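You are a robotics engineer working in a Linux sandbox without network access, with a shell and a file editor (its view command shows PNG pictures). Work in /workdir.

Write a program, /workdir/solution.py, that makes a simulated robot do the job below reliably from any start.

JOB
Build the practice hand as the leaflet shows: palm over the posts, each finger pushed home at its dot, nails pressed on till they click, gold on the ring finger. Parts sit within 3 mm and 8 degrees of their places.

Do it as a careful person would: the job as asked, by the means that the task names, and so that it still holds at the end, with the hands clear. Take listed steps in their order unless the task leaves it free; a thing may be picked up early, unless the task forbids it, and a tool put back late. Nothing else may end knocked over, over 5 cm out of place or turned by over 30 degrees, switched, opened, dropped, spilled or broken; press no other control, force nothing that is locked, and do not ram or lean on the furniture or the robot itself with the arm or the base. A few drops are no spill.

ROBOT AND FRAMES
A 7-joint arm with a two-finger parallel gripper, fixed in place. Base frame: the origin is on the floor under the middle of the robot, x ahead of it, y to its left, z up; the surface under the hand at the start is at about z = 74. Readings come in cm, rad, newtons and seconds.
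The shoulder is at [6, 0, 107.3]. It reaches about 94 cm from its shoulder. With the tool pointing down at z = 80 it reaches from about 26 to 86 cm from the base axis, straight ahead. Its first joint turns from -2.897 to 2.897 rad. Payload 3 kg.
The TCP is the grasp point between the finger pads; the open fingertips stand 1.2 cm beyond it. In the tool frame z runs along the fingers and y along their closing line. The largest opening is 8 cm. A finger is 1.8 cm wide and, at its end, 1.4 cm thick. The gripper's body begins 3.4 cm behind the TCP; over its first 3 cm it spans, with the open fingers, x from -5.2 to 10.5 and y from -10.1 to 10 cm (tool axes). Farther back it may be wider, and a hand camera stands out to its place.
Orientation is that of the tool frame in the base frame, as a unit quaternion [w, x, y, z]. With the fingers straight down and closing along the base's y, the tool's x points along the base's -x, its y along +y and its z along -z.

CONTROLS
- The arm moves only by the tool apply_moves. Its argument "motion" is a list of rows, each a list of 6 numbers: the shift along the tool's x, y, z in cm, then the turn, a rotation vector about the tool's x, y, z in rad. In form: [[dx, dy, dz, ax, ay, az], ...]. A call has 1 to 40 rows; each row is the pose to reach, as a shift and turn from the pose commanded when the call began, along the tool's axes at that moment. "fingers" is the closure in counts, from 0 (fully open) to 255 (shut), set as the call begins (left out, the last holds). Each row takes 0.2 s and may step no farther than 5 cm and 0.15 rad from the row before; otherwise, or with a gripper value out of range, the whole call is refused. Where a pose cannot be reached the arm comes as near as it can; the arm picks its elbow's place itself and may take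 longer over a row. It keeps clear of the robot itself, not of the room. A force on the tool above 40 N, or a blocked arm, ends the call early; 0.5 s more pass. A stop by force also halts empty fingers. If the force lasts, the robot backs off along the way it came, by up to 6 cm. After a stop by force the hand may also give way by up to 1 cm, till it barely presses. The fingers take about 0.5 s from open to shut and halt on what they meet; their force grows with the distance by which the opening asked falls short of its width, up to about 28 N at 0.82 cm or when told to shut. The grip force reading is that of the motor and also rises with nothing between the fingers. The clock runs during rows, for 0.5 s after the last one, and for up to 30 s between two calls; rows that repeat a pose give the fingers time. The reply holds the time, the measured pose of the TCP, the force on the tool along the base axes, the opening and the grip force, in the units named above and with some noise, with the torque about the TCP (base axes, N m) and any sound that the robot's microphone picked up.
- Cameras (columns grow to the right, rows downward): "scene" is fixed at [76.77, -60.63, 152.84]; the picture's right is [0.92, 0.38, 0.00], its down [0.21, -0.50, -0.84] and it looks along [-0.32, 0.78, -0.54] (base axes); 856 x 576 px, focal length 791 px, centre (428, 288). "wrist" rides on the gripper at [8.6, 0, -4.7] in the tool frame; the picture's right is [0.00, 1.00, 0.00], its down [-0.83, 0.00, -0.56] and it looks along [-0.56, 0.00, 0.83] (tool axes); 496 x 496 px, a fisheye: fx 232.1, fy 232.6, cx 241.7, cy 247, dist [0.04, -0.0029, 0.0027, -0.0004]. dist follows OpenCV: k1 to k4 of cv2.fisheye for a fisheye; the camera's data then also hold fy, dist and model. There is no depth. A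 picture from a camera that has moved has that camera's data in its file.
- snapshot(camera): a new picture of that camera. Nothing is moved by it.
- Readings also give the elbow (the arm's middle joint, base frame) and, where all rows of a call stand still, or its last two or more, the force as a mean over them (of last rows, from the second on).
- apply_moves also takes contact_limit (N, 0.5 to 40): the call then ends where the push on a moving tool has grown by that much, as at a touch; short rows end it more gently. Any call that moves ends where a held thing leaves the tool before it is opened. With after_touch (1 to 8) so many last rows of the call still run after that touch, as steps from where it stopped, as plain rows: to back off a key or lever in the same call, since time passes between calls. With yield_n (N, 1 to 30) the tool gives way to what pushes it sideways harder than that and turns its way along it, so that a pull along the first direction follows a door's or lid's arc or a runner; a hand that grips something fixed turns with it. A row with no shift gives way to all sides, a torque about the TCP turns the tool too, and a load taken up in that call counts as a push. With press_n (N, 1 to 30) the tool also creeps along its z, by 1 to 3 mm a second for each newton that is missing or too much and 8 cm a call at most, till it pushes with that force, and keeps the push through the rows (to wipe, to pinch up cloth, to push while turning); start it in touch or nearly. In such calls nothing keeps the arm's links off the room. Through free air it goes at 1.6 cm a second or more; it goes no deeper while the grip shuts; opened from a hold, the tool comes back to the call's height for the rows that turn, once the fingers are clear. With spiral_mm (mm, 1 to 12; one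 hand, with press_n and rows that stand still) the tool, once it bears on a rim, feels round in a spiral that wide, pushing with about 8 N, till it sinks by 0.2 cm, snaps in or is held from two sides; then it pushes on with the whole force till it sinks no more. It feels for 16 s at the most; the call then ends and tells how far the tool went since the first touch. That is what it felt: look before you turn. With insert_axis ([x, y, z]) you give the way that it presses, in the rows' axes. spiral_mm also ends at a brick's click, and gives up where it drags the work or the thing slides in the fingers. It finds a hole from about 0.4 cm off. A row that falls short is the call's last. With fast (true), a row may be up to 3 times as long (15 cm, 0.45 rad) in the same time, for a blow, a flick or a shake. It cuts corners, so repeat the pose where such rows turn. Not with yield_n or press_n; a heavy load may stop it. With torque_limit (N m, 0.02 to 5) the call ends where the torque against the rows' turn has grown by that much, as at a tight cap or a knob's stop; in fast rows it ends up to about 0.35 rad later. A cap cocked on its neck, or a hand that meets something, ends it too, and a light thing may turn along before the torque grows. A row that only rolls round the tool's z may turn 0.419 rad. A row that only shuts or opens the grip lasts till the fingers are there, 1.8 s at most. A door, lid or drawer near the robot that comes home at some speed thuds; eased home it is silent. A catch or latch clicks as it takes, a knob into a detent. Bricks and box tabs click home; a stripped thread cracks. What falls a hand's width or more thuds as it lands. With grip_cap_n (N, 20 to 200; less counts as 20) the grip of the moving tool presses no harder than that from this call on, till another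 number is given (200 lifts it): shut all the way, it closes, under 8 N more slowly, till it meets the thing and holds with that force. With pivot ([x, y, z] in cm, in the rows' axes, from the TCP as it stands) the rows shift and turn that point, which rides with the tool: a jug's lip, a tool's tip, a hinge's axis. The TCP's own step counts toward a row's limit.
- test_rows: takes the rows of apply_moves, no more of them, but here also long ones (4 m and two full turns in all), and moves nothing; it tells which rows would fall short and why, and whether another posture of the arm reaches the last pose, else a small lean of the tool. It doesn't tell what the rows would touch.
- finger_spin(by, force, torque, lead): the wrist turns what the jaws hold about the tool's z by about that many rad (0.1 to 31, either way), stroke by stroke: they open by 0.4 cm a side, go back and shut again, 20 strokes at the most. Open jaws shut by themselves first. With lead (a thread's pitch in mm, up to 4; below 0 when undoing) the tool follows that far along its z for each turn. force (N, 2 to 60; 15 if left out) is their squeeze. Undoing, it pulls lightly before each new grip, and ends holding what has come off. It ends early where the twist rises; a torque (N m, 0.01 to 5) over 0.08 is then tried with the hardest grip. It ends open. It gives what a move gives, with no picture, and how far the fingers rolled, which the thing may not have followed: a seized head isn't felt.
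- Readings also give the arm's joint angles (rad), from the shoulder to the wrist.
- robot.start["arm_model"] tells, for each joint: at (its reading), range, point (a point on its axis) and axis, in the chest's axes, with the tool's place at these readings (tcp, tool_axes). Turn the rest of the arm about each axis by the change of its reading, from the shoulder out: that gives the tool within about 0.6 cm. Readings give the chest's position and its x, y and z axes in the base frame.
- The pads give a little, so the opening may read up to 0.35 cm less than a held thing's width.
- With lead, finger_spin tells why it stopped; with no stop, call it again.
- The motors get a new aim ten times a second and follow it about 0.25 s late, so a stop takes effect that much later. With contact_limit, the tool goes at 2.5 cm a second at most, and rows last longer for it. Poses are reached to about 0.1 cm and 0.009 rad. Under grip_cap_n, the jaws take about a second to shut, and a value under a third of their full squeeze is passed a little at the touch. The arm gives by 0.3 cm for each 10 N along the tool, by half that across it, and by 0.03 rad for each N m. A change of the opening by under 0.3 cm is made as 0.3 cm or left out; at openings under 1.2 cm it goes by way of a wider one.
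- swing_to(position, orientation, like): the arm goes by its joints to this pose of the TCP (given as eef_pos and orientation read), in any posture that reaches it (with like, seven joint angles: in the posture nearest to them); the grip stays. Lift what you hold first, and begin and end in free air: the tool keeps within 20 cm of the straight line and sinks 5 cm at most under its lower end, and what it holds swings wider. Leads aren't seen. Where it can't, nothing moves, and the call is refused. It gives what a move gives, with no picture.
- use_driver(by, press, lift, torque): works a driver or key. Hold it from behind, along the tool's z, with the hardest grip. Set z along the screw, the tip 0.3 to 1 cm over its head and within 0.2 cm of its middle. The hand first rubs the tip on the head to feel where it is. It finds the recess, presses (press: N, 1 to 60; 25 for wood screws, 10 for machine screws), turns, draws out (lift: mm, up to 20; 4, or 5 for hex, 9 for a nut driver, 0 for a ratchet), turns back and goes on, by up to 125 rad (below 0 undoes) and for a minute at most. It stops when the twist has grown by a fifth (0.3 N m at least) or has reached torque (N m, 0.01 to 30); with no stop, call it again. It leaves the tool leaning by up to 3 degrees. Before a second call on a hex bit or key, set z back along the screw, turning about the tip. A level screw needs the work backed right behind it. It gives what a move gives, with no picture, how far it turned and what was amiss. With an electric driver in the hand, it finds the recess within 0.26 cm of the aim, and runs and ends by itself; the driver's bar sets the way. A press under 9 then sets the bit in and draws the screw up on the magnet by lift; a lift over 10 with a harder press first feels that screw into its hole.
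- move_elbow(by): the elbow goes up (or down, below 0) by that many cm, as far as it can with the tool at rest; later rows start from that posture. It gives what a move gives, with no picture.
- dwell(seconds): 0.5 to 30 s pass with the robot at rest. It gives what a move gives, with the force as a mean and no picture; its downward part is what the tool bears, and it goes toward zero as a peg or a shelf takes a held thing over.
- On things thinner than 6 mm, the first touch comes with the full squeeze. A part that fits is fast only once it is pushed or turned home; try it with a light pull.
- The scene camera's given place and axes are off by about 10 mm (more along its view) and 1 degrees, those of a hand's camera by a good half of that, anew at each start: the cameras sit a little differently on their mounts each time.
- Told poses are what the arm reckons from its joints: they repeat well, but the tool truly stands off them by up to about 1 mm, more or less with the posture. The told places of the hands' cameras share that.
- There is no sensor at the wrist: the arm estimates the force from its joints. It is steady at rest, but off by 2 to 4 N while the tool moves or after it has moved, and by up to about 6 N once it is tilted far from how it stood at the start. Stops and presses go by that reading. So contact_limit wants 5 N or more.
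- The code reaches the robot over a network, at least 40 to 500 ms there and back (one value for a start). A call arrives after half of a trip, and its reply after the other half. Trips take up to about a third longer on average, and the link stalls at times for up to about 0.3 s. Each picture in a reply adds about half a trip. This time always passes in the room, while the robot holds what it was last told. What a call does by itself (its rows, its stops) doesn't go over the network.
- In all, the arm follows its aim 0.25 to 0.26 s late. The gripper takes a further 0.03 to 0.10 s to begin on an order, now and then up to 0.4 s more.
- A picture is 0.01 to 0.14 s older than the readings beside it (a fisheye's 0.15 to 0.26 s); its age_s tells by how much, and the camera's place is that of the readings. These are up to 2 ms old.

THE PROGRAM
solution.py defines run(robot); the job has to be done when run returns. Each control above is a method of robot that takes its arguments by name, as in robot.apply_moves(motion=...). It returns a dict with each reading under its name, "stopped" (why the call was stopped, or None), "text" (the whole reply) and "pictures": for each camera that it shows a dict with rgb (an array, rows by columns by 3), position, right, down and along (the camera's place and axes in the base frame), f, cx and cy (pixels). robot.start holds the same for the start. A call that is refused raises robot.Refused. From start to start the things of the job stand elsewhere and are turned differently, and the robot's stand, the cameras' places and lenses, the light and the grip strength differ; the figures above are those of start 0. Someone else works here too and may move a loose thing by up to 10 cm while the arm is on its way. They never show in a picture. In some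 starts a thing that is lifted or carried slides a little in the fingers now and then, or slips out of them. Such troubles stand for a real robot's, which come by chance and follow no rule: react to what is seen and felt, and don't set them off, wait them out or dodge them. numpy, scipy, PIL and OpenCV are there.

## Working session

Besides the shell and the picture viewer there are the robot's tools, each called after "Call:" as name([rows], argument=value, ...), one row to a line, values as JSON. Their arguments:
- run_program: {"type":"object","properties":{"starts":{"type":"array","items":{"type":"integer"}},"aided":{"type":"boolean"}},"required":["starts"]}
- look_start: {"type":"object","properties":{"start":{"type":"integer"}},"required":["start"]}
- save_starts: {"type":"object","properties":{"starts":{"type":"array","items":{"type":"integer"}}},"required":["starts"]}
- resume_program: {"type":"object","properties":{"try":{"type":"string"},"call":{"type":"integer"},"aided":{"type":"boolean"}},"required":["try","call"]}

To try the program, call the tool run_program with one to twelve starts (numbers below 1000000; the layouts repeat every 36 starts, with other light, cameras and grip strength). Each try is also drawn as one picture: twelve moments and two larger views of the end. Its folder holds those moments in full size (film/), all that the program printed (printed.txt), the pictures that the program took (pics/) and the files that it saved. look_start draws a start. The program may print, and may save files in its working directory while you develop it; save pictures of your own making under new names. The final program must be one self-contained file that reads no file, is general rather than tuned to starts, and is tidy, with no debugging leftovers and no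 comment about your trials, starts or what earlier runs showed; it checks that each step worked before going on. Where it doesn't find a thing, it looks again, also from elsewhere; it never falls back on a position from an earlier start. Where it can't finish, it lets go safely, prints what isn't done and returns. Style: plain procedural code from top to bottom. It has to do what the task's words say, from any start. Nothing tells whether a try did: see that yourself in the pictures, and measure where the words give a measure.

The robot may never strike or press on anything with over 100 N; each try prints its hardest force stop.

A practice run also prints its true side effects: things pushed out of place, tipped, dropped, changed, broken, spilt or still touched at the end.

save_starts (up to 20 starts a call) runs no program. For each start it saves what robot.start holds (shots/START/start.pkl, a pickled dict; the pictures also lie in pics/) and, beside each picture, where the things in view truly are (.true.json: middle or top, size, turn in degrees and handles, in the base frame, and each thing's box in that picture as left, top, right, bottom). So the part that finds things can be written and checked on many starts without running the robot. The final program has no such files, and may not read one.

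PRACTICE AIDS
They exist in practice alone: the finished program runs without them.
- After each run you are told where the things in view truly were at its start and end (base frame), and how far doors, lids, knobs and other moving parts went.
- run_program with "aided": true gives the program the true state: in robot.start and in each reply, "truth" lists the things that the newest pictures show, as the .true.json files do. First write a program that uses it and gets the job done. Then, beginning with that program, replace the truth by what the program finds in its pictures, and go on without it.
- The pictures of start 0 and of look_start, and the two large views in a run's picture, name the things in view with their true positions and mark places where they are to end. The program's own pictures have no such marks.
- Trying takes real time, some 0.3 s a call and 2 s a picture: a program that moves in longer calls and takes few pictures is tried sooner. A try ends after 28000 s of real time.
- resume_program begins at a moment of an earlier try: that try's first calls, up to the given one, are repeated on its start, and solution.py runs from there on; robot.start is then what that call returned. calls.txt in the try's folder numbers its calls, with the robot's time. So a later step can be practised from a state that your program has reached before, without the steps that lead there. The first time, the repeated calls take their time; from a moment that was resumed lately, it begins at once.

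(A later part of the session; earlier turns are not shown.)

```bash
cd /workdir && cat src/p4_setup.py
```

```text
# ---------------------------------------------------------------- looking around

def viewpoint(bot, point, heading, distance, slant=0.1, roll=0.0):
    """A tool pose whose camera sees a point from a distance and a slant, or as nearly so as the arm can."""
    sight = frame(yaw=heading) @ twist([0, 0, 0, roll, 0, 0])
    eye = np.asarray(point) - distance * apply(sight, [np.sin(slant), 0, -np.cos(slant)])
    towards = np.array([np.cos(bearing(bot, point)), np.sin(bearing(bot, point)), 0.0])
    for pull, more_pitch in sorted(lattice(range(-15, 40), range(0, 41, 5)), key=lambda way: abs(way[0]) + way[1] / 6):
        pose = tool_at((0, 0, 0), heading, np.radians(more_pitch) + min(slant - 0.35, 0), roll)
        pose[:3, 3] = eye - pull * towards - pose[:3, :3] @ bot['told_mount'][:3, 3]
        pose = raised(pose, max(0.0, TABLE + 5.5 - apply(pose, GRIPPER)[:, 2].min()))
        seen = apply(inv(pose @ bot['told_mount']), point)
        if seen[2] > np.cos(0.62) * norm(seen) and usable(bot, pose) and spare_reach(bot, pose) > 1.5:
            return pose
    raise Trouble('there is no place to look from')


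def look_at(bot, point, distance, slant=0.1, roll=0.0, heading=None):
    heading = bearing(bot, point) if heading is None else heading
    travel(bot, viewpoint(bot, point, heading, distance, slant, roll), fingers=255 if bot['holding'] else 0)
    return look(bot)


def beyond_stand(bot, points):
    """How far points lie outside the stand's edge."""
    return np.max(np.abs(apply(inv(bot['stand']), points)[..., :2]) - np.array(STAND_SIZE[:2]) / 2, axis=-1)


def on_stand(bot, points, margin=0.0):
    return beyond_stand(bot, points) < margin


def in_holder(bot, nail):
    return abs(nail[2, 3] - TABLE - BOARD - HOLDER_HEIGHT) < 0.4 and not on_stand(bot, nail[:3, 3])


def surface_under(bot, point):
    return TABLE + (STAND_SIZE[2] if on_stand(bot, point) else BOARD)


def resting_at(bot, name, point):
    """A guess for a part that lies loose at a point."""
    height = TABLE + BOARD + HOLDER_HEIGHT - 0.3 if name in NAILS else surface_under(bot, point)
    return frame(point[0], point[1], height)


def unclaimed(bot, view, parts):
    """Tells which points in a view show neither the leaflet, nor ground that is out of reach, nor one of these parts."""
    eye = camera_of(bot, view)[:3, 3]

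    def allowed(points):
        x, y, _ = apply(inv(bot['stand']), points).T
        free = (x < LEAFLET_FOOT + 1) | (y < LEAFLET_ENDS[0]) | (y > LEAFLET_ENDS[1])
        rays = (points - eye) / (points - eye)[:, 2:]
        for name, pose in parts.items():
            x, y, _ = apply(inv(pose), eye + rays * (apply(pose, model_of(name)['centre'])[2] - eye[2])).T
            if name in NAILS:
                free &= np.hypot((x + 0.6) / 1.8, y / 1.15) > 1
            elif name in FINGERS:
                free &= np.hypot(x - np.clip(x, 0.5 - FINGERS[name]['length'], -0.5), y) > 1.1
            else:
                free &= np.hypot(x + 6.5, y + 0.3) > 4.8
        return free & (norm(points[:, :2] - bot['shoulder'][:2], axis=1) < 100)

    return allowed


def look_alikes(bot, name):
    """The known parts that could be mistaken for this one; the palm has dots like a finger's."""
    kin = NAILS if name in NAILS else ['palm']
    return {other: pose for other, pose in bot['parts'].items() if other != name and other in kin}


def find_part(bot, view, name, guess, within, turn=np.pi):
    return find(bot, view, model_of(name), guess, within, turn, allowed=unclaimed(bot, view, look_alikes(bot, name)))


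def find_rolled(bot, view, name, guess, within):
    """Looks for a finger that lies on its side or back, or for a nail on its edge, leaving out the parts that look alike."""
    parts = look_alikes(bot, name)
    for other in FINGERS if name in FINGERS else ():
        pose, score = find_part(bot, view, other, guess, within + 9)
        if other != name and (score > 0.5 or other in bot['parts']):
            parts[other] = pose if score > 0.5 else bot['parts'][other]
    return find(bot, view, rolled_model_of(name), guess, within, cell=0.15 if name in FINGERS else 0.1,
                allowed=unclaimed(bot, view, parts))


def search(bot, names, near=None):
    """Looks over the table, beginning near a point, until it has a rough pose for each of these parts."""
    places = [(0, -28), (0, 32), (-4, 0), (2, 18), (-18, -20), (-18, 24), (-22, 0), (-6, -46), (-8, 48), (14, -34), (14, 42)]
    spots = [apply(bot['stand'], (x, y, 0)) for x, y in places]
    scores = dict.fromkeys(names, 0.3)
    for name in names:
        bot['parts'].pop(name, None)
    for spot in spots if near is None else [near] + spots:
        wanted = [name for name in names if scores[name] < 0.55]
        if not wanted:
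            break
        view = look_at(bot, spot, 22)
        for name in wanted:
            guess = resting_at(bot, name, spot) @ frame(*-np.array(model_of(name)['centre']) * (1, 1, 0))
            pose, score = find_part(bot, view, name, guess, 17)
            if score < 0.4 and names == [name] != ['palm']:
                pose, score = max((pose, score), find_rolled(bot, view, name, guess, 17), key=lambda found: found[1])
            print('   search', name, round(score, 2), pp(pose))  #D
            if score > scores[name]:
                scores[name], bot['parts'][name] = score, pose


def crossing(bot, views, model, poses):
    """The pose at the height where two views agree about the middle of a thing."""
    points = [apply(pose, model['centre']) for pose in poses]
    rays = [point - camera_of(bot, view)[:3, 3] for point, view in zip(points, views)]
    slopes = [ray / ray[2] for ray in rays]
    spreading = slopes[0] - slopes[1]
    rise = np.clip((points[1] - points[0]) @ spreading / (spreading @ spreading + 1e-3), -2.5, 2.5)
    turn = wrap(yaw_of(poses[1]) - yaw_of(poses[0]))
    yaw = yaw_of(poses[0]) + 0.5 * (turn if abs(turn) < np.pi / 2 else wrap(turn + np.pi))
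    return frame(*0.5 * (points[0] + points[1] + rise * (slopes[0] + slopes[1])), yaw) @ inv(frame(*model['centre']))


def end_for_end(pose, model):
    return pose @ frame(2 * model['centre'][0], yaw=np.pi)


def grounded(pose, height):
    """A pose that is put at a height over the table, a board or the stand, if it is about there."""
    levels = TABLE + height + np.array([0.0, BOARD, STAND_SIZE[2]])
    level = levels[np.argmin(np.abs(levels - pose[2, 3]))]
    return at_height(pose, level) if abs(level - pose[2, 3]) < 0.4 else pose


def fit_part(bot, views, name, guess):
    """The pose, at any slope, of a part that shows its marks or its outline near a guess in both views, or None."""
    model = model_of(name)
    guesses = [guess]
    if name in FINGERS:
        guesses = [raised(pose, height) for pose, height in lattice((guess, end_for_end(guess, model)), (0, DOT_HEIGHT))]
    clearest, _ = max((find_part(bot, view, name, pose, 3) for view, pose in lattice(views, guesses)), key=lambda found: found[1])
    poses, scores = zip(*(find_part(bot, view, name, clearest, 2, 0.5) for view in views))
    print('   inspect', name, np.round(scores, 2), pp(poses[0]))  #D
    if min(scores) < 0.15 or sum(scores) < 0.7:
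        return None
    guess, play = crossing(bot, views, model, poses), (1, 1, 0.5, 0, 0.2, 0.2) if name in FINGERS else LOOSE
    guesses = [guess, end_for_end(guess, model)] if name in NAILS else [guess]
    pose, share, _ = max((measure(bot, views, model, pose, play, (5, 3, 2, 1.5)) for pose in guesses), key=lambda fit: fit[1])
    print('   loose fit', round(share, 2), pp(pose))  #D
    return pose if share > (0.65 if name in NAILS else 0.55) else None


def fit_rolled(bot, views, name, guess):
    """The level pose of a part that lies rolled over near a guess in both views, or None."""
    model = rolled_model_of(name)
    poses, scores = zip(*(find_rolled(bot, view, name, guess, 3) for view in views))
    pose, centre = crossing(bot, views, model, poses), frame(*model['centre'])
    print('   rolled', name, np.round(scores, 2), pp(pose))  #D
    if min(scores) < 0.25 or sum(scores) < 0.9 or not TABLE - 0.6 < pose[2, 3] < TABLE + 4.5:
        return None
    if name in NAILS:
        guesses = [level @ centre @ twist([0, 0, 0, roll, 0, 0]) @ inv(centre)
                   for level, roll in lattice((pose, end_for_end(pose, model)), (-1.6, -1.0, 1.0, 1.6))]
        fitted, share, _ = max((measure(bot, views, model_of(name), guess, LOOSE, (8, 5, 3, 2, 1.5)) for guess in guesses),
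                               key=lambda fit: fit[1])
        print('   rolled fit', round(share, 2), pp(fitted))  #D
        return lying_level(fitted, centre) if share > 0.5 else pose
    backwards = abs(wrap(yaw_of(pose) - yaw_of(bot['stand']))) > np.pi / 2
    ground = TABLE + (STAND_SIZE[2] if on_stand(bot, (pose @ centre)[:3, 3]) else BOARD / 2)
    return at_height(end_for_end(pose, model) if backwards else pose, max(ground, pose[2, 3] - 0.5))


def pin_shows(bot, views, name, pose):
    """Whether a nail lies on its back, where its pale pin makes a round gap in its colour in both views."""
    gaps = [-spot(np.float32(likeness(top_view(bot, view, levelled(pose) @ frame(z=0.5), 0.8, 0.05)[0], name.split()[0], 0.05)), 4)
            for view in views]
    print('   pin shows', np.minimum(*gaps)[11:-11, 11:-11].max().round(2))  #D
    return np.minimum(*gaps)[11:-11, 11:-11].max() > 0.4


def refit(bot, views, model, pose, droop=0.0, roll=0.0):
    """Fits a part anew at a given slope and roll. Gives its pose, and how closely its outline agrees."""
    centre = frame(*model['centre'])
    guess = lying_level(pose, centre) @ centre @ twist([0, 0, 0, roll, 0, 0]) @ twist([0, 0, 0, 0, -droop, 0]) @ inv(centre)
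    pose, _, edges = measure(bot, views, model, guess, LEVEL, (3, 2, 1.5))
    closeness = sum(np.exp(-4 * misfit(edge, inv(camera_of(bot, edge['view'])) @ pose) ** 2).sum() for edge in edges)
    print('      refit', round(roll, 2), round(closeness / (1 + sum(edge['sought'] for edge in edges)), 2), pp(pose))  #D
    return pose, closeness / (1 + sum(edge['sought'] for edge in edges))


def rest_of_nail(bot, views, name, pose):
    """Tells apart the ways in which a loose nail can rest, by the shape of its outline, and gives its pose."""
    model = model_of(name)
    model['patches'][0]['whole'] = True
    views = views + [look_at(bot, apply(pose, model['centre']), 14, 0.85)]
    fits = [refit(bot, views, model, pose, NAIL_DROOP - roll ** 2 / 4, roll) for roll in NAIL_ROLLS]
    return grounded(max(fits, key=lambda fit: fit[1])[0], PIN_LENGTH)


def inspect(bot, name):
    """Measures a part from two sides, and notes if it lies the wrong way up. Tells whether it is about where it was."""
    guess, centre = bot['parts'][name], frame(*model_of(name)['centre'])
    views = [look_at(bot, (guess @ centre)[:3, 3], 17 if name == 'palm' else 13, 0.2, roll) for roll in (-0.3, 0.3)]
    pose = fit_part(bot, views, name, guess)
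    upset = name != 'palm' if pose is None else name in NAILS and pin_shows(bot, views, name, pose)
    if pose is None and upset:
        pose = fit_rolled(bot, views, name, guess)
    if pose is None or not unclaimed(bot, views[0], look_alikes(bot, name))((pose @ centre)[None, :3, 3])[0]:
        return False
    if upset:
        pose = lying_level(pose, centre)
    elif name in NAILS and not in_holder(bot, pose) and abs(pose[2, 0] - NAIL_DROOP) < 0.2:
        pose = rest_of_nail(bot, views, name, pose)
    elif tilt_of(pose) < (0.04 if name == 'palm' else 0.12 if name in FINGERS else 0.2):
        pose, _ = refit(bot, views, model_of(name), pose)
    print('   inspected', name, 'UPSET' if upset else '', pp(pose), versus(name, pose))  #D
    bot['parts'][name], bot['views'][name], bot['upset'][name] = pose, views, upset
    return True


def locate(bot, name):
    """Measures a part where it was last known to be, and searches for it if it is not there."""
    near = None
    for _ in range(3):
        if name in bot['parts']:
            if inspect(bot, name):
                return bot['parts'][name]
            near = apply(bot['parts'][name], model_of(name)['centre'])
        search(bot, [name], near)
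    raise Lost('the %s is not to be found' % name)


# ---------------------------------------------------------------- getting ready

def connect(robot):
    """The program's state: the last readings, the arm's measures, the camera's mount and the parts' poses."""
    start, arm = robot.start, robot.start['arm_model']
    shoulder, elbow, wrist = (np.array(arm['point'][k]) for k in (1, 3, 5))
    axis = np.array(arm['tool_axes'][2])
    hand = np.array(arm['tcp']) - wrist
    bot = dict(robot=robot, gains=np.ones(3), clicks=0, parts={}, views={}, upset={}, blocked=[],
               clicks_before=Counter(), attempts=Counter(), holding=None, holders=[],
               shoulder=shoulder + start['chest position'], arm_length=norm(elbow - shoulder) + norm(wrist - elbow),
               hand_length=abs(hand @ axis), wrist_offset=norm(np.cross(hand, axis)))
    take_readings(bot, start)
    bot['told_mount'] = inv(bot['tool']) @ told_pose(start['pictures']['wrist'])
    bot['mount'], bot['aim'] = bot['told_mount'], bot['tool']
    return bot


def white_balance(bot, view, plane):
    """Makes the table top grey in this view and in all later ones; it is the commonest colour around."""
    colours, seen = top_view(bot, view, plane, 40, 0.5)
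    light = colours[seen].mean(1)
    typical = np.median(colours[seen][light > 0.7 * np.percentile(light, 70)], axis=0)
    view['image'] *= typical.mean() / typical
    bot['gains'] = bot['gains'] * typical.mean() / typical


def find_stand(bot):
    """Looks for the stand from high up: where the room's camera is aimed, then farther and farther to both sides."""
    def glance(direction):
        ahead = frame(*bot['shoulder'][:2], 0, direction)
        go(bot, raised(bot['aim'], max(0.0, TABLE + 33 - bot['aim'][2, 3])),
           ahead @ tool_at((42, 0, TABLE + 33), 0), fingers=0)
        view, guess = look(bot), ahead @ frame(58, 0, TABLE + STAND_SIZE[2])
        white_balance(bot, view, guess)
        pose, score = find(bot, view, stand_model(), guess, 45, np.pi / 4, 0.5)
        print('stand', round(score, 2), pp(pose), versus('stand', pose))  #D
        return pose, score

    eye, along = told_pose(bot['robot'].start['pictures']['scene'])[:3, [3, 2]].T
    first = bearing(bot, eye + along * (TABLE - eye[2]) / along[2])
    for turn in (0, -0.5, 0.5, -1.1, 1.1):
        rough, score = glance(np.clip(first + turn, -1.9, 1.9))
        if score > 0.4:
            pose, score = glance(bearing(bot, rough[:3, 3]))
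            if score > 0.55 and norm(pose[:3, 3] - rough[:3, 3]) < 4:
                bot['stand'] = pose
                return
    raise Trouble('the stand is not to be found')


def calibrate(bot):
    """Finds how the camera really sits on the hand, from views of the palm from many sides."""
    search(bot, ['palm'])
    if 'palm' not in bot['parts']:
        raise Trouble('the palm is not to be found')
    model, palm = palm_model(), bot['parts']['palm']
    middle = apply(palm, model['centre'])
    traced = []
    for turn, distance, slant, roll in [(0, 16, 10, 20), (0, 16, 10, -20), (0, 16, -8, 0), (0, 15, 40, 0),
                                        (-60, 16, 20, 0), (0, 22, 30, 0), (60, 16, 20, 0), (120, 17, 20, 0)]:
        view = look_at(bot, middle, distance, np.radians(slant), np.radians(roll), bearing(bot, middle) + np.radians(turn))
        pose, score = find(bot, view, model, palm, 3.5, 0.15)
        pose, share, edges = measure(bot, [view], model, pose, LOOSE, (6, 4, 2.5, 1.5))
        print('calib', turn, round(score, 2), round(share, 2), pp(pose))  #D
        if score > 0.4 and share > 0.55:
            traced.append(edges)
    if len(traced) < 5:
        raise Trouble('the palm was not seen well enough to calibrate the camera')

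    def misfits(values):
        mount, pose = bot['told_mount'] @ twist(values[:6]), palm @ twist(values[6:])
        return [np.concatenate([misfit(edge, inv(edge['view']['tool'] @ mount) @ pose) for edge in edges]) for edges in traced]

    play = [0.5] * 3 + [0.012] * 3 + [2, 2, 1, 0.1, 0.1, 0.2]
    values = solve(lambda values: np.concatenate(misfits(values)), play, 20.0)
    values += solve(lambda more: np.concatenate(misfits(values + more)), play, 1.0)
    print('mount', values[:6].round(4), 'rms', np.round([np.median(np.abs(gaps)) for gaps in misfits(values)], 2))  #D
    if max(np.median(np.abs(gaps)) for gaps in misfits(values)) > 0.8:
        raise Trouble('the views of the palm do not agree')
    bot['mount'], bot['parts']['palm'] = bot['told_mount'] @ twist(values[:6]), palm @ twist(values[6:])
```

```bash
cd /workdir && cat src/p5_handling.py src/p6_recovery.py
```

```text
# ---------------------------------------------------------------- taking hold and putting down

def grips_for(name):
    """The ways to hold a part so that it can be put in its place."""
    for backwards, degrees in lattice((0, 1), range(-39, 16, 3)):
        heading, pitch = np.pi * backwards, np.radians(degrees)
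        lean = np.sin(pitch) * (-1 if backwards else 1)
        cost = abs(degrees) / 10 + 2 * backwards
        if name == 'palm':
            if degrees > -30:
                yield Grip(tool_at((-1.2, 0, 2.3), heading, pitch), FULL_OPENING, cost + 3 * backwards)
        elif name in FINGERS:
            length, middle = FINGERS[name]['length'], -0.3 - FINGERS[name]['length'] / 2
            places = [(middle, 0), (2.0 - length, 0), (-1.8, 0), (1.0 - length, -2.6), (-1.0, 2.6)]
            for (x, slide), roll in lattice(places, (0.0, -0.2, 0.2)):
                yield Grip(tips_at((x, 0, 0.35 + 0.8 * abs(lean) + 0.5 * abs(roll)), heading, pitch, roll), FINGERS[name]['width'] + 1.1,
                           cost + 0.5 * abs(x - middle) + 15 * abs(roll) + 2 * abs(slide), slide=slide)
        else:
            for turn in np.radians(np.arange(-30, 31, 5)):
                yield Grip(tips_at((-0.2 + lean, 0, -0.17 + 0.6 * abs(lean)), heading, pitch), 2.8, cost + 7 * abs(turn), turn)


def spine_of(name, pose):
    """Points along the middle of a finger or a nail."""
    return apply(pose, [(x, 0, 0) for x in (np.linspace(0.7 - FINGERS[name]['length'], -0.7, 10) if name in FINGERS else (0, -1))])


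def back_of(name, pose):
    """Points on the upper side of a finger."""
    length, width = FINGERS[name]['length'], FINGERS[name]['width']
    x, angle = np.array(lattice(np.linspace(0.3 - length, 0, 20), np.linspace(0, np.pi, 13))).T
    height = np.interp(x, (HOLE_INSET - length, -DOT_INSET), (HOLE_HEIGHT, DOT_HEIGHT))
    return apply(pose, np.c_[x, width / 2 * np.cos(angle), height / 2 * (1 + np.sin(angle))])


def lifted_clear(bot, name, pose, opening):
    """Raises a grip as far as needed for the jaws to stay above the stand's edge, and not to catch a finger along with a nail."""
    corners = apply(pose, [(x * JAW[0] / 2, y * (opening / 2 + JAW[1]), FINGERTIP) for x, y in lattice((-1, 1), (-1, 1))])
    if bot['parts'][name][2, 3] < TABLE + STAND_SIZE[2] - 0.3 and on_stand(bot, corners, 0.3).any():
        pose = raised(pose, max(0.0, TABLE + STAND_SIZE[2] + 0.05 - corners[:, 2].min()))
    if name not in NAILS or not on_stand(bot, pose[:3, 3], 3.0):
        return pose
    backs = np.concatenate([back_of(finger, bot['parts'][finger]) for finger in FINGERS])
    for lift in np.arange(0, 2.0, 0.05):
        x, y, z = apply(inv(raised(pose, lift)), backs).T
        if not np.any((np.abs(x) < JAW[0] / 2 + 0.05) & (np.abs(y) < opening / 2 + JAW[1]) & (z < FINGERTIP + 0.05)):
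            break
    return raised(pose, lift)


def lift_for(bot, name, grip):
    """By how much a grip has to be raised, where the jaws come down or where they shut."""
    poses = [bot['parts'][name] @ frame(slide, yaw=grip.turn) @ grip.pose for slide in {0.0, grip.slide}]
    return max(lifted_clear(bot, name, pose, grip.opening)[2, 3] - pose[2, 3] for pose in poses)


def obstacles(bot, name):
    """The holders and the small parts other than this one, as discs: pairs of a point and a radius."""
    return [(holder, 0.7) for holder in bot['holders']] + [
        (point, 1.05 if other in FINGERS else 0.7)
        for other, part in bot['parts'].items() if other not in (name, 'palm') for point in spine_of(other, part)]


def hindrance(bot, name, pose, opening):
    """A cost for bringing the open jaws down at a pose: for what is known to be there, and for having failed there."""
    points, radii = zip(*obstacles(bot, name))
    x, y, _ = np.abs(apply(inv(levelled(pose @ frame(z=FINGERTIP))), points)).T
    overlap = radii + np.minimum(JAW[0] / 2 - x, JAW[1] / 2 - np.abs(y - opening / 2 - JAW[1] / 2))
    return 10 * max(0.0, overlap.max()) + sum(12 * np.exp(-norm((pose - tried)[:2] @ (0, 0, FINGERTIP, 1)))
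                                              * np.cos(yaw_of(pose) - yaw_of(tried)) ** 4 for tried in bot['blocked'])


def plan(bot, name, targets, grips=None):
    """The handiest grip that serves both where the part is and at one of the targets, and that target; the first is preferred."""
    part, best = bot['parts'][name], (np.inf, None, None)
    for grip in sorted(grips or grips_for(name), key=lambda grip: grip.cost):
        start = part @ frame(grip.slide, yaw=grip.turn) @ grip.pose
        if grip.cost > best[0] or not usable(bot, start):
            continue
        lift = lift_for(bot, name, grip)
        cost = grip.cost + hindrance(bot, name, start, grip.opening)
        cost += 0 if lift == 0 else 50 * lift + 20 * abs(start[2, 0]) + 20 * abs(start[2, 1])
        cost += 3 * max(0.0, TABLE + BOARD + HOLDER_HEIGHT + 0.8 - body_height(start)) if name in NAILS else 0
        for rank, target in enumerate(targets):
            spare = min(spare_reach(bot, start), spare_reach(bot, target @ grip.pose))
            total = cost + 10 * rank + 2 * max(0.0, 2.5 - spare)
            if total < best[0] and usable(bot, target @ grip.pose):
                best = total, grip, target
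    if best[1] is None:
        raise Trouble('the %s cannot be reached' % name)
    print('   plan', name, 'cost %.1f own %.1f turn %.0f slide %.1f' % (best[0], best[1].cost, np.degrees(best[1].turn), best[1].slide), pp(best[1].pose), [t is best[2] for t in targets])  #D
    return best[1:]


def confirm(bot, name):
    """A last look at a part from above its grip. Refines its pose, or reports that it has moved."""
    model, known, view = model_of(name), bot['parts'][name], look(bot)
    pose, share, _ = measure(bot, [view], model, known, LYING, (7, 4, 2.5, 1.5))
    shift = norm(apply(pose, model['centre']) - apply(known, model['centre']))
    print('   confirm', name, round(share, 2), pp(inv(known) @ pose))  #D
    if share < 0.45 or shift > 0.5:
        raise Trouble('the %s is not where it was' % name)
    bot['parts'][name] = measure(bot, bot['views'][name] + [view], model, known, LEVEL, (2.5, 1.5))[0]
    return bot['parts'][name]


def pick(bot, name, grip):
    """Shuts the jaws on a part that has just been located. Gives its pose in the tool's frame."""
    thinnest, hover, slack = (4.0, 5.0, 0.25) if name == 'palm' else (0.8, 2.4, 0.4) if name in FINGERS else (EMPTY, 2.0, 0.25)
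    part = bot['parts'][name]
    travel(bot, raised(part @ frame(yaw=grip.turn) @ grip.pose, hover), fingers=counts(max(grip.opening, 3.0)))
    part = (part if bot['upset'].get(name) else confirm(bot, name)) @ frame(yaw=grip.turn)
    entry, end = (lifted_clear(bot, name, part @ frame(slide) @ grip.pose, grip.opening) for slide in (grip.slide, 0))
    go(bot, at_height(entry, bot['aim'][2, 3] - 0.3), step=1.0, fingers=counts(grip.opening))
    if nudge(bot, entry, 8, 0.4) > slack or (grip.slide and nudge(bot, end, 8, 0.3) > slack):
        bot['blocked'].append(entry)
        raise Trouble('the jaws met something on the way down to the %s' % name)
    reached = set_jaws(bot, 0)
    print('   gripped', name, reached, pp(inv(part @ grip.pose) @ bot['tool'] @ TOOL_DOWN))  #D
    if not thinnest < reached < grip.opening - 0.4 or bot['tool'][2, 3] > end[2, 3] + slack + 0.15:
        bot['blocked'].append(entry)
        raise Trouble('the jaws did not get the %s' % name)
    landing = (inv(part) @ bot['tool'])[:3, 3] - grip.pose[:3, 3]
    bot['holding'], bot['blocked'] = name, []
    return inv(frame(landing[0], 0, landing[2]) @ grip.pose)


def carry(bot, name, held, pose):
    """Brings the part in the jaws to a pose, no higher than the hand calls for, and makes sure that it came along."""
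    end = pose @ inv(held)
    posts = apply(bot['stand'], POSTS_ON_STAND + (0,))
    past_posts = name == 'palm' or min(norm(passed[:2, 3] - posts[:2]) for passed in path(bot, bot['aim'], end, 1.0)) < 8.5
    underside = posts[2] + 0.6 + (POST_HEIGHT if past_posts else PALM_HEIGHT)
    height = underside + (PIN_LENGTH if name in NAILS else 0) + end[2, 3] - pose[2, 3]
    try:
        travel(bot, end, step=2.5, height=height)
    finally:
        bot['parts'][name] = at_height(bot['tool'] @ held, resting_at(bot, name, bot['tool'][:3, 3])[2, 3])
    if bot['reply']['width'] < EMPTY:
        raise Trouble('the %s slipped out of the jaws' % name)


def palm_in_hand(bot, view, held):
    """Measures how the palm sits in the jaws now."""
    pose = measure(bot, [view], held_palm_model(), view['tool'] @ held, SLIDING, (20, 16, 12, 8, 5))[0]
    pose, share, _ = measure(bot, [view], held_palm_model(), pose, LOOSE)
    print('   in hand palm', round(share, 2), pp(inv(view['tool'] @ held) @ pose))  #D
    return inv(view['tool']) @ pose if share > 0.5 else held


def nail_in_hand(bot, view, name, held):
    """Measures how far a nail sits to one side of the tool."""
    pose, share, _ = measure(bot, [view], model_of(name), view['tool'] @ held, (0, 0.06, 0.1, 0, 0, 0), (5, 3, 2, 1.5))
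    print('   in hand', name, round(share, 2), pp(inv(view['tool'] @ held) @ pose))  #D
    return held @ frame(0, offset(pose, view['tool'] @ held)[1]) if share > 0.45 else held


def let_go(bot, clearance=0.8):
    """Opens the jaws just enough and lifts them clear."""
    bot['holding'] = None
    set_jaws(bot, bot['reply']['width'] + clearance)
    move(bot, raised(bot['tool'], 3.0), step=1.0)


def set_down(bot, name, held, pose):
    """Lowers the part from above a pose until it rests, and lets go. Gives False if something is in the way."""
    short = nudge(bot, raised(pose, 0.45) @ inv(held), 6, 0.25)
    if bot['reply']['width'] < EMPTY:
        raise Trouble('the %s slipped out of the jaws' % name)
    if short > 0.25:
        go(bot, raised(bot['tool'], 1.0), step=0.5)
        return False
    if nudge(bot, raised(pose, -0.3) @ inv(held), 5, 0.08) < 0.05 and not bot['reply']['stopped']:
        nudge(bot, at_height(pose, TABLE - 0.2) @ inv(held), 5, 0.1)
    rest = levelled(bot['tool'] @ held)
    bot['parts'][name] = at_height(rest, pose[2, 3]) if abs(rest[2, 3] - pose[2, 3]) < 0.5 else rest
    print('   set down', name, pp(inv(pose) @ bot['tool'] @ held))  #D
    let_go(bot)
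    return True


def put(bot, name, held, *places):
    """Sets the part in the jaws down at the first of these places that is free. Tells whether that was the very first."""
    for place in places:
        carry(bot, name, held, raised(place, POST_HEIGHT + 1.0 if name == 'palm' else 2.2))
        if set_down(bot, name, held, place):
            return place is places[0]
    raise Trouble('there is no free place for the %s' % name)


def get_clear(bot):
    """After any trouble: puts down what the jaws still hold, where they are, and lifts them."""
    bot['aim'] = bot['tool']
    if bot['holding'] and bot['reply']['width'] > EMPTY:
        nudge(bot, at_height(bot['tool'], TABLE + FINGERTIP), 5, 0.15)
    bot['holding'] = None
    if bot['reply']['grasp_force'] > 5:
        set_jaws(bot, bot['reply']['width'] + 0.8)
    move(bot, raised(bot['tool'], max(1.0, TRAVEL_HEIGHT + 1 - bot['tool'][2, 3])), step=1.5)


def insist(bot, step, *arguments, tries=6):
    """Repeats a step until it tells that its work is done."""
    reason = 'it did not stay in place'
    for _ in range(tries):
        try:
            lift_elbow(bot)
            if step(bot, *arguments) is not False:
                return
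        except Trouble as trouble:
            reason = str(trouble)
            get_clear(bot)
            if isinstance(trouble, Lost):
                break
            print('Trying again:', reason)
    raise Trouble(reason)


# ---------------------------------------------------------------- setting fallen parts right

def rub(bot, over, force, way):
    """Bears lightly on a part with the shut jaws, about at a pose, and draws them along a way."""
    travel(bot, raised(over, 1.5), fingers=255)
    go(bot, raised(over, 0.4), step=0.4)
    feel(bot, raised(over, -1.0), force)
    move(bot, frame(*way) @ bot['aim'], step=0.05, settle=2)
    print('   rubbed', bot['reply']['force'], bot['reply']['stopped'])  #D
    go(bot, raised(bot['aim'], 0.5), step=0.1)


def drag_clear(bot, name):
    """Drags a finger sideways, away from the stand's edge, till a jaw fits in between. One on its side needs a full roll."""
    finger, middle = bot['parts'][name], -FINGERS[name]['length'] / 2
    centre = apply(finger, (middle, 0, 0))
    outward = bot['stand'][:2, 1] * np.sign(apply(inv(bot['stand']), centre)[1])
    way = outward * (2.5 if bot['upset'][name] else np.clip(3.3 - beyond_stand(bot, centre), 0.5, 2.5))
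    touches = [Grip(tips_at((middle, 0, 1.6 + JAW[0] / 2 * abs(np.sin(pitch))), heading, pitch), 0.0, abs(pitch))
               for heading, pitch in lattice((0, np.pi), (0, 0.25, -0.25, -0.5))]
    touch, bot['parts'][name] = plan(bot, name, [frame(*way) @ finger], touches)
    rub(bot, finger @ touch.pose @ frame(0, 0.7 * outward @ (finger @ touch.pose)[:2, 1]), 6, way)


def free_corner(bot, name):
    """A place for a finger on the stand that the hand leaves free."""
    return bot['stand'] @ frame(FINGERS[name]['length'] / 2 - 8.2, -8.9)


def move_finger(bot, name, *targets):
    """Lays a finger at one of the targets, going round in front of the palm, or first makes room for the jaws."""
    origin = bot['parts'][name]
    grip, target = plan(bot, name, targets)
    if lift_for(bot, name, grip) > 0.3:
        return drag_clear(bot, name)
    held = pick(bot, name, grip)
    if offset(origin, bot['stand'])[1] > 4 and offset(target, bot['stand'])[1] < -2:
        carry(bot, name, held, frame(*apply(bot['stand'], (-9.0, 2.0, PALM_HEIGHT + 0.6)), yaw_of(target))
              @ frame(FINGERS[name]['length'] / 2))
    if not put(bot, name, held, target, origin):
        follow_hand(bot)


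def set_finger_right(bot, name):
    """Brings a finger that lies on its side or back to the free corner, where a rising stroke of one pad tips it over."""
    finger, middle, opening = bot['parts'][name], -FINGERS[name]['length'] / 2, 3.6
    along, across, _, turn = offset(finger @ frame(middle), free_corner(bot, name) @ frame(middle))
    if abs(along) > 1.0 or abs(across) > 0.4 or abs(turn) > 0.2:
        return move_finger(bot, name, free_corner(bot, name))
    stroke = [finger @ tips_at((middle, pad - opening / 2, height), 0) for pad, height in ((1.4, 0.3), (-0.5, 1.4), (-2.3, 1.55))]
    travel(bot, raised(stroke[0], 2.4), fingers=counts(opening))
    if nudge(bot, stroke[0], 8, 0.3) > 0.3:
        raise Trouble('the jaws met something beside the %s' % name)
    bot['parts'][name] = finger @ frame(0, -2.3)
    go(bot, *stroke[1:], step=0.3)
    go(bot, raised(bot['aim'], 1.5), step=0.5)


def find_bench(bot):
    """The room that the palm leaves on its board, with x pointing away from the straightest four of the nails' holders."""
    def axes(points):
        return np.linalg.svd((points - points.mean(0))[:, :2])

    four = min((np.delete(bot['holders'], k, axis=0) for k in range(len(NAILS))), key=lambda points: axes(points)[1][1])
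    along, across = axes(four)[2]
    row = four.mean(0)[:2] + along * np.median((bot['holders'] - four.mean(0))[:, :2] @ along)
    across = across * np.sign(across @ (apply(bot['parts']['palm'], (-4.75, -1.2, 0))[:2] - row))
    bench = frame(*row, TABLE + BOARD, np.arctan2(across[1], across[0]))
    return min((bench @ frame(7.0, y) for y in (-3.5, 3.5)), key=lambda place: norm(place[:2, 3]))


def places_on_bench(bot):
    """Where a nail can be laid down: best with its point the way that turning it over calls for."""
    return [bot['bench'] @ frame(0, 0, 0.45, np.pi + turn) for turn in (0, 0.3, -0.3, 1.0, -1.0, 2.0, -2.0, np.pi)]


def room_at(bot, name, points):
    """How far points are from the known things around a nail, and from the stand's edge on the nail's side of it."""
    palm = [(apply(bot['parts']['palm'], (x, 0, 0)), radius) for x, radius in ((-6.5, 4.3), (-1.5, 3.0), (1.5, 3.0))]
    centres, radii = (np.array(column) for column in zip(*palm, *obstacles(bot, name)))
    gaps = np.min(norm(points[:, None, :2] - centres[:, :2], axis=2) - radii, axis=1)
    return np.minimum(gaps, beyond_stand(bot, points) * (-1 if on_stand(bot, bot['parts'][name][:3, 3]) else 1))


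def free_lane(bot, name):
    """The tool's poses at both ends of a push that takes a nail to more open ground, or None if there is no room for one."""
    middle = apply(bot['parts'][name], model_of(name)['centre'])
    best = (-np.inf, None)
    for angle, aside in lattice(np.radians(range(0, 360, 15)), (0, -0.4, 0.4, -0.8, 0.8, -1.1, 1.1)):
        lane = frame(*middle - (0, 0, 0.45), yaw_of(bot['stand']) + angle) @ frame(0, aside)
        width = room_at(bot, name, apply(lane, [(x, y, 0) for x, y in lattice(np.arange(-3.5, 4), (-JAW[1], 0, JAW[1]))])).min()
        goal = room_at(bot, name, apply(lane, [(4.5, -aside, 0)]))[0]
        for heading, pitch in lattice((0, np.pi), (0, 0.27, -0.25, -0.5)):
            ends = [lane @ tips_at((x, 0, JAW[0] / 2 * abs(np.sin(pitch))), heading, pitch) for x in (-2.5, 2.6)]
            merit = 10 * min(width, 0.25) + min(goal, 3.0) - np.cos(angle) - abs(aside) - 2 * abs(pitch)
            if width > -0.2 and merit > best[0] and all(usable(bot, end) for end in ends):
                best = merit, ends
    return best[1]


def sweep(bot, name, start, end):
    """Pushes a nail along a lane with the shut jaws, at the height that they get down to behind it."""
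    travel(bot, raised(start, 2.5), fingers=255)
    short = nudge(bot, start, 5, 0.15)
    print('   sweeping', name, round(short, 2), pp(inv(bot['stand']) @ start), pp(inv(bot['stand']) @ end))  #D
    if short > 0.1:
        go(bot, raised(start, short + 0.2), step=0.2)
    nudge(bot, at_height(end, bot['aim'][2, 3]), 6, 0.25)
    shift = bot['tool'][:2, 3] - start[:2, 3]
    go(bot, frame(*-0.1 * shift) @ raised(bot['tool'], 3.0), step=1.0)
    bot['parts'][name], bot['blocked'] = frame(*0.7 * shift) @ bot['parts'][name], []


def to_bench(bot, name):
    """Brings a loose nail to the bench in whichever grip finds room, or first pushes it to where there is room."""
    model, grips = model_of(name), []
    level = lying_level(bot['parts'][name], frame(*model['centre']))
    lowest = apply(bot['parts'][name], model['patches'][0]['points'])[:, 2].min()
    for heading, shift in lattice(np.radians(np.arange(0, 360, 15)), np.linspace(-0.9, 0.9, 7)):
        slant = abs(np.sin(heading))
        for pitch, cost in ((0, 0), (-0.25, 2.5), (-0.5, 5), (-0.7, 45)):
            tips = frame(-0.5, yaw=heading) @ tips_at((shift + pitch * (1.2 + shift), 0, -0.3 - 0.8 * np.sin(pitch)), 0, pitch)
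            grips.append(Grip(tips, 2.5 + 1.2 * slant, slant + 3 * abs(np.sin(2 * heading)) + 3 * abs(shift) + cost))
    bot['parts'][name], bot['upset'][name] = at_height(level, min(level[2, 3], lowest + 0.35)), True
    grip, place = plan(bot, name, places_on_bench(bot), grips)
    lane = free_lane(bot, name) if lift_for(bot, name, grip) > 0.3 or len(bot['blocked']) > 2 else None
    if lane:
        sweep(bot, name, *lane)
    else:
        put(bot, name, pick(bot, name, grip), place)


def pinch(bot):
    """Shuts the jaws on a nail so lightly that it can swivel between the pads."""
    opening = 1.37
    for _ in range(14):
        set_jaws(bot, opening + 0.5)
        set_jaws(bot, opening)
        force = bot['reply']['grasp_force']
        print('   pinch', round(opening, 3), bot['reply']['width'], force)  #D
        if 0.9 < force < 2.3:
            return
        opening += 0.01 if force > 1.5 else -0.01
    raise Trouble('the jaws did not get the nail')


def turn_over(bot, name):
    """Rights a nail that lies on its back: pinches it, tips its point down, and trails the point along the board till it lies.

    A pinch that tightens, or a hand that bears down, would drag the board along and ends the attempt.
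    """
    nail = at_height(levelled(bot['parts'][name]), TABLE + BOARD)

    def jaws(ahead, height, pitch):
        return nail @ tips_at((-0.7 - ahead, 0, height + JAW[0] / 2 * abs(np.sin(pitch))), np.pi, pitch)

    bot['blocked'].append(jaws(0, 0, 0))
    travel(bot, jaws(0, 2.0, 0.28), fingers=counts(2.8))
    lift_elbow(bot)
    if nudge(bot, jaws(0, 0.07, 0.28), 6, 0.2) > 0.2:
        raise Trouble('the jaws met something on the way down to the %s' % name)
    pinch(bot)
    bot['blocked'] = []
    go(bot, jaws(0, 2.0, 0.28), jaws(-1.5, 2.0, -0.82), jaws(-1.5, 1.0, -0.82), step=0.8)
    for ahead, height, pitch in [(-1.3, 0.55, -0.82), (-0.5, 0.45, -0.82), (0.2, 0.4, -0.82), (0.9, 0.35, -0.82), (1.6, 0.3, -0.82),
                                 (2.0, 0.3, -0.62), (2.4, 0.3, -0.41), (2.8, 0.3, -0.2), (3.2, 0.3, 0.0)]:
        move(bot, jaws(ahead, height, pitch), step=0.12)
        print('   trail', ahead, bot['reply']['width'], bot['reply']['grasp_force'], bot['reply']['force'])  #D
        if bot['reply']['grasp_force'] > 15 or bot['reply']['force'][2] > 10 or bot['reply']['stopped']:
            break
    let_go(bot, 1.0)
    bot['parts'][name] = nail @ frame(-0.5 - ahead, 0, PIN_LENGTH, np.pi)


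def roll_upright(bot, name):
    """Rolls a nail that rests on one edge back onto its point, like a log."""
    nail = bot['parts'][name]
    shell = apply(nail, model_of(name)['patches'][0]['points'])
    ridge = shell[np.argmax(shell[:, 2])]
    rub(bot, tips_at(ridge, bearing(bot, ridge)) @ frame(0, JAW[1] / 2), 3, 1.12 * nail[2, 1] * nail[:2, 1])


def set_nail_right(bot, name):
    """Does the next thing that a loose nail needs. Gives True once it rests on the bench on its pin and its point."""
    nail, upset = bot['parts'][name], bot['upset'][name]
    along, across, _, turn = offset(nail, places_on_bench(bot)[0])
    if bot['blocked'] or np.hypot(along, across) > (2.0 if upset else 4.5) or (abs(turn) if upset else tilt_of(nail)) > 0.5:
        to_bench(bot, name)
    elif upset:
        turn_over(bot, name)
    elif abs(nail[2, 1]) > 0.2:
        roll_upright(bot, name)
    else:
        return True
    return False
```

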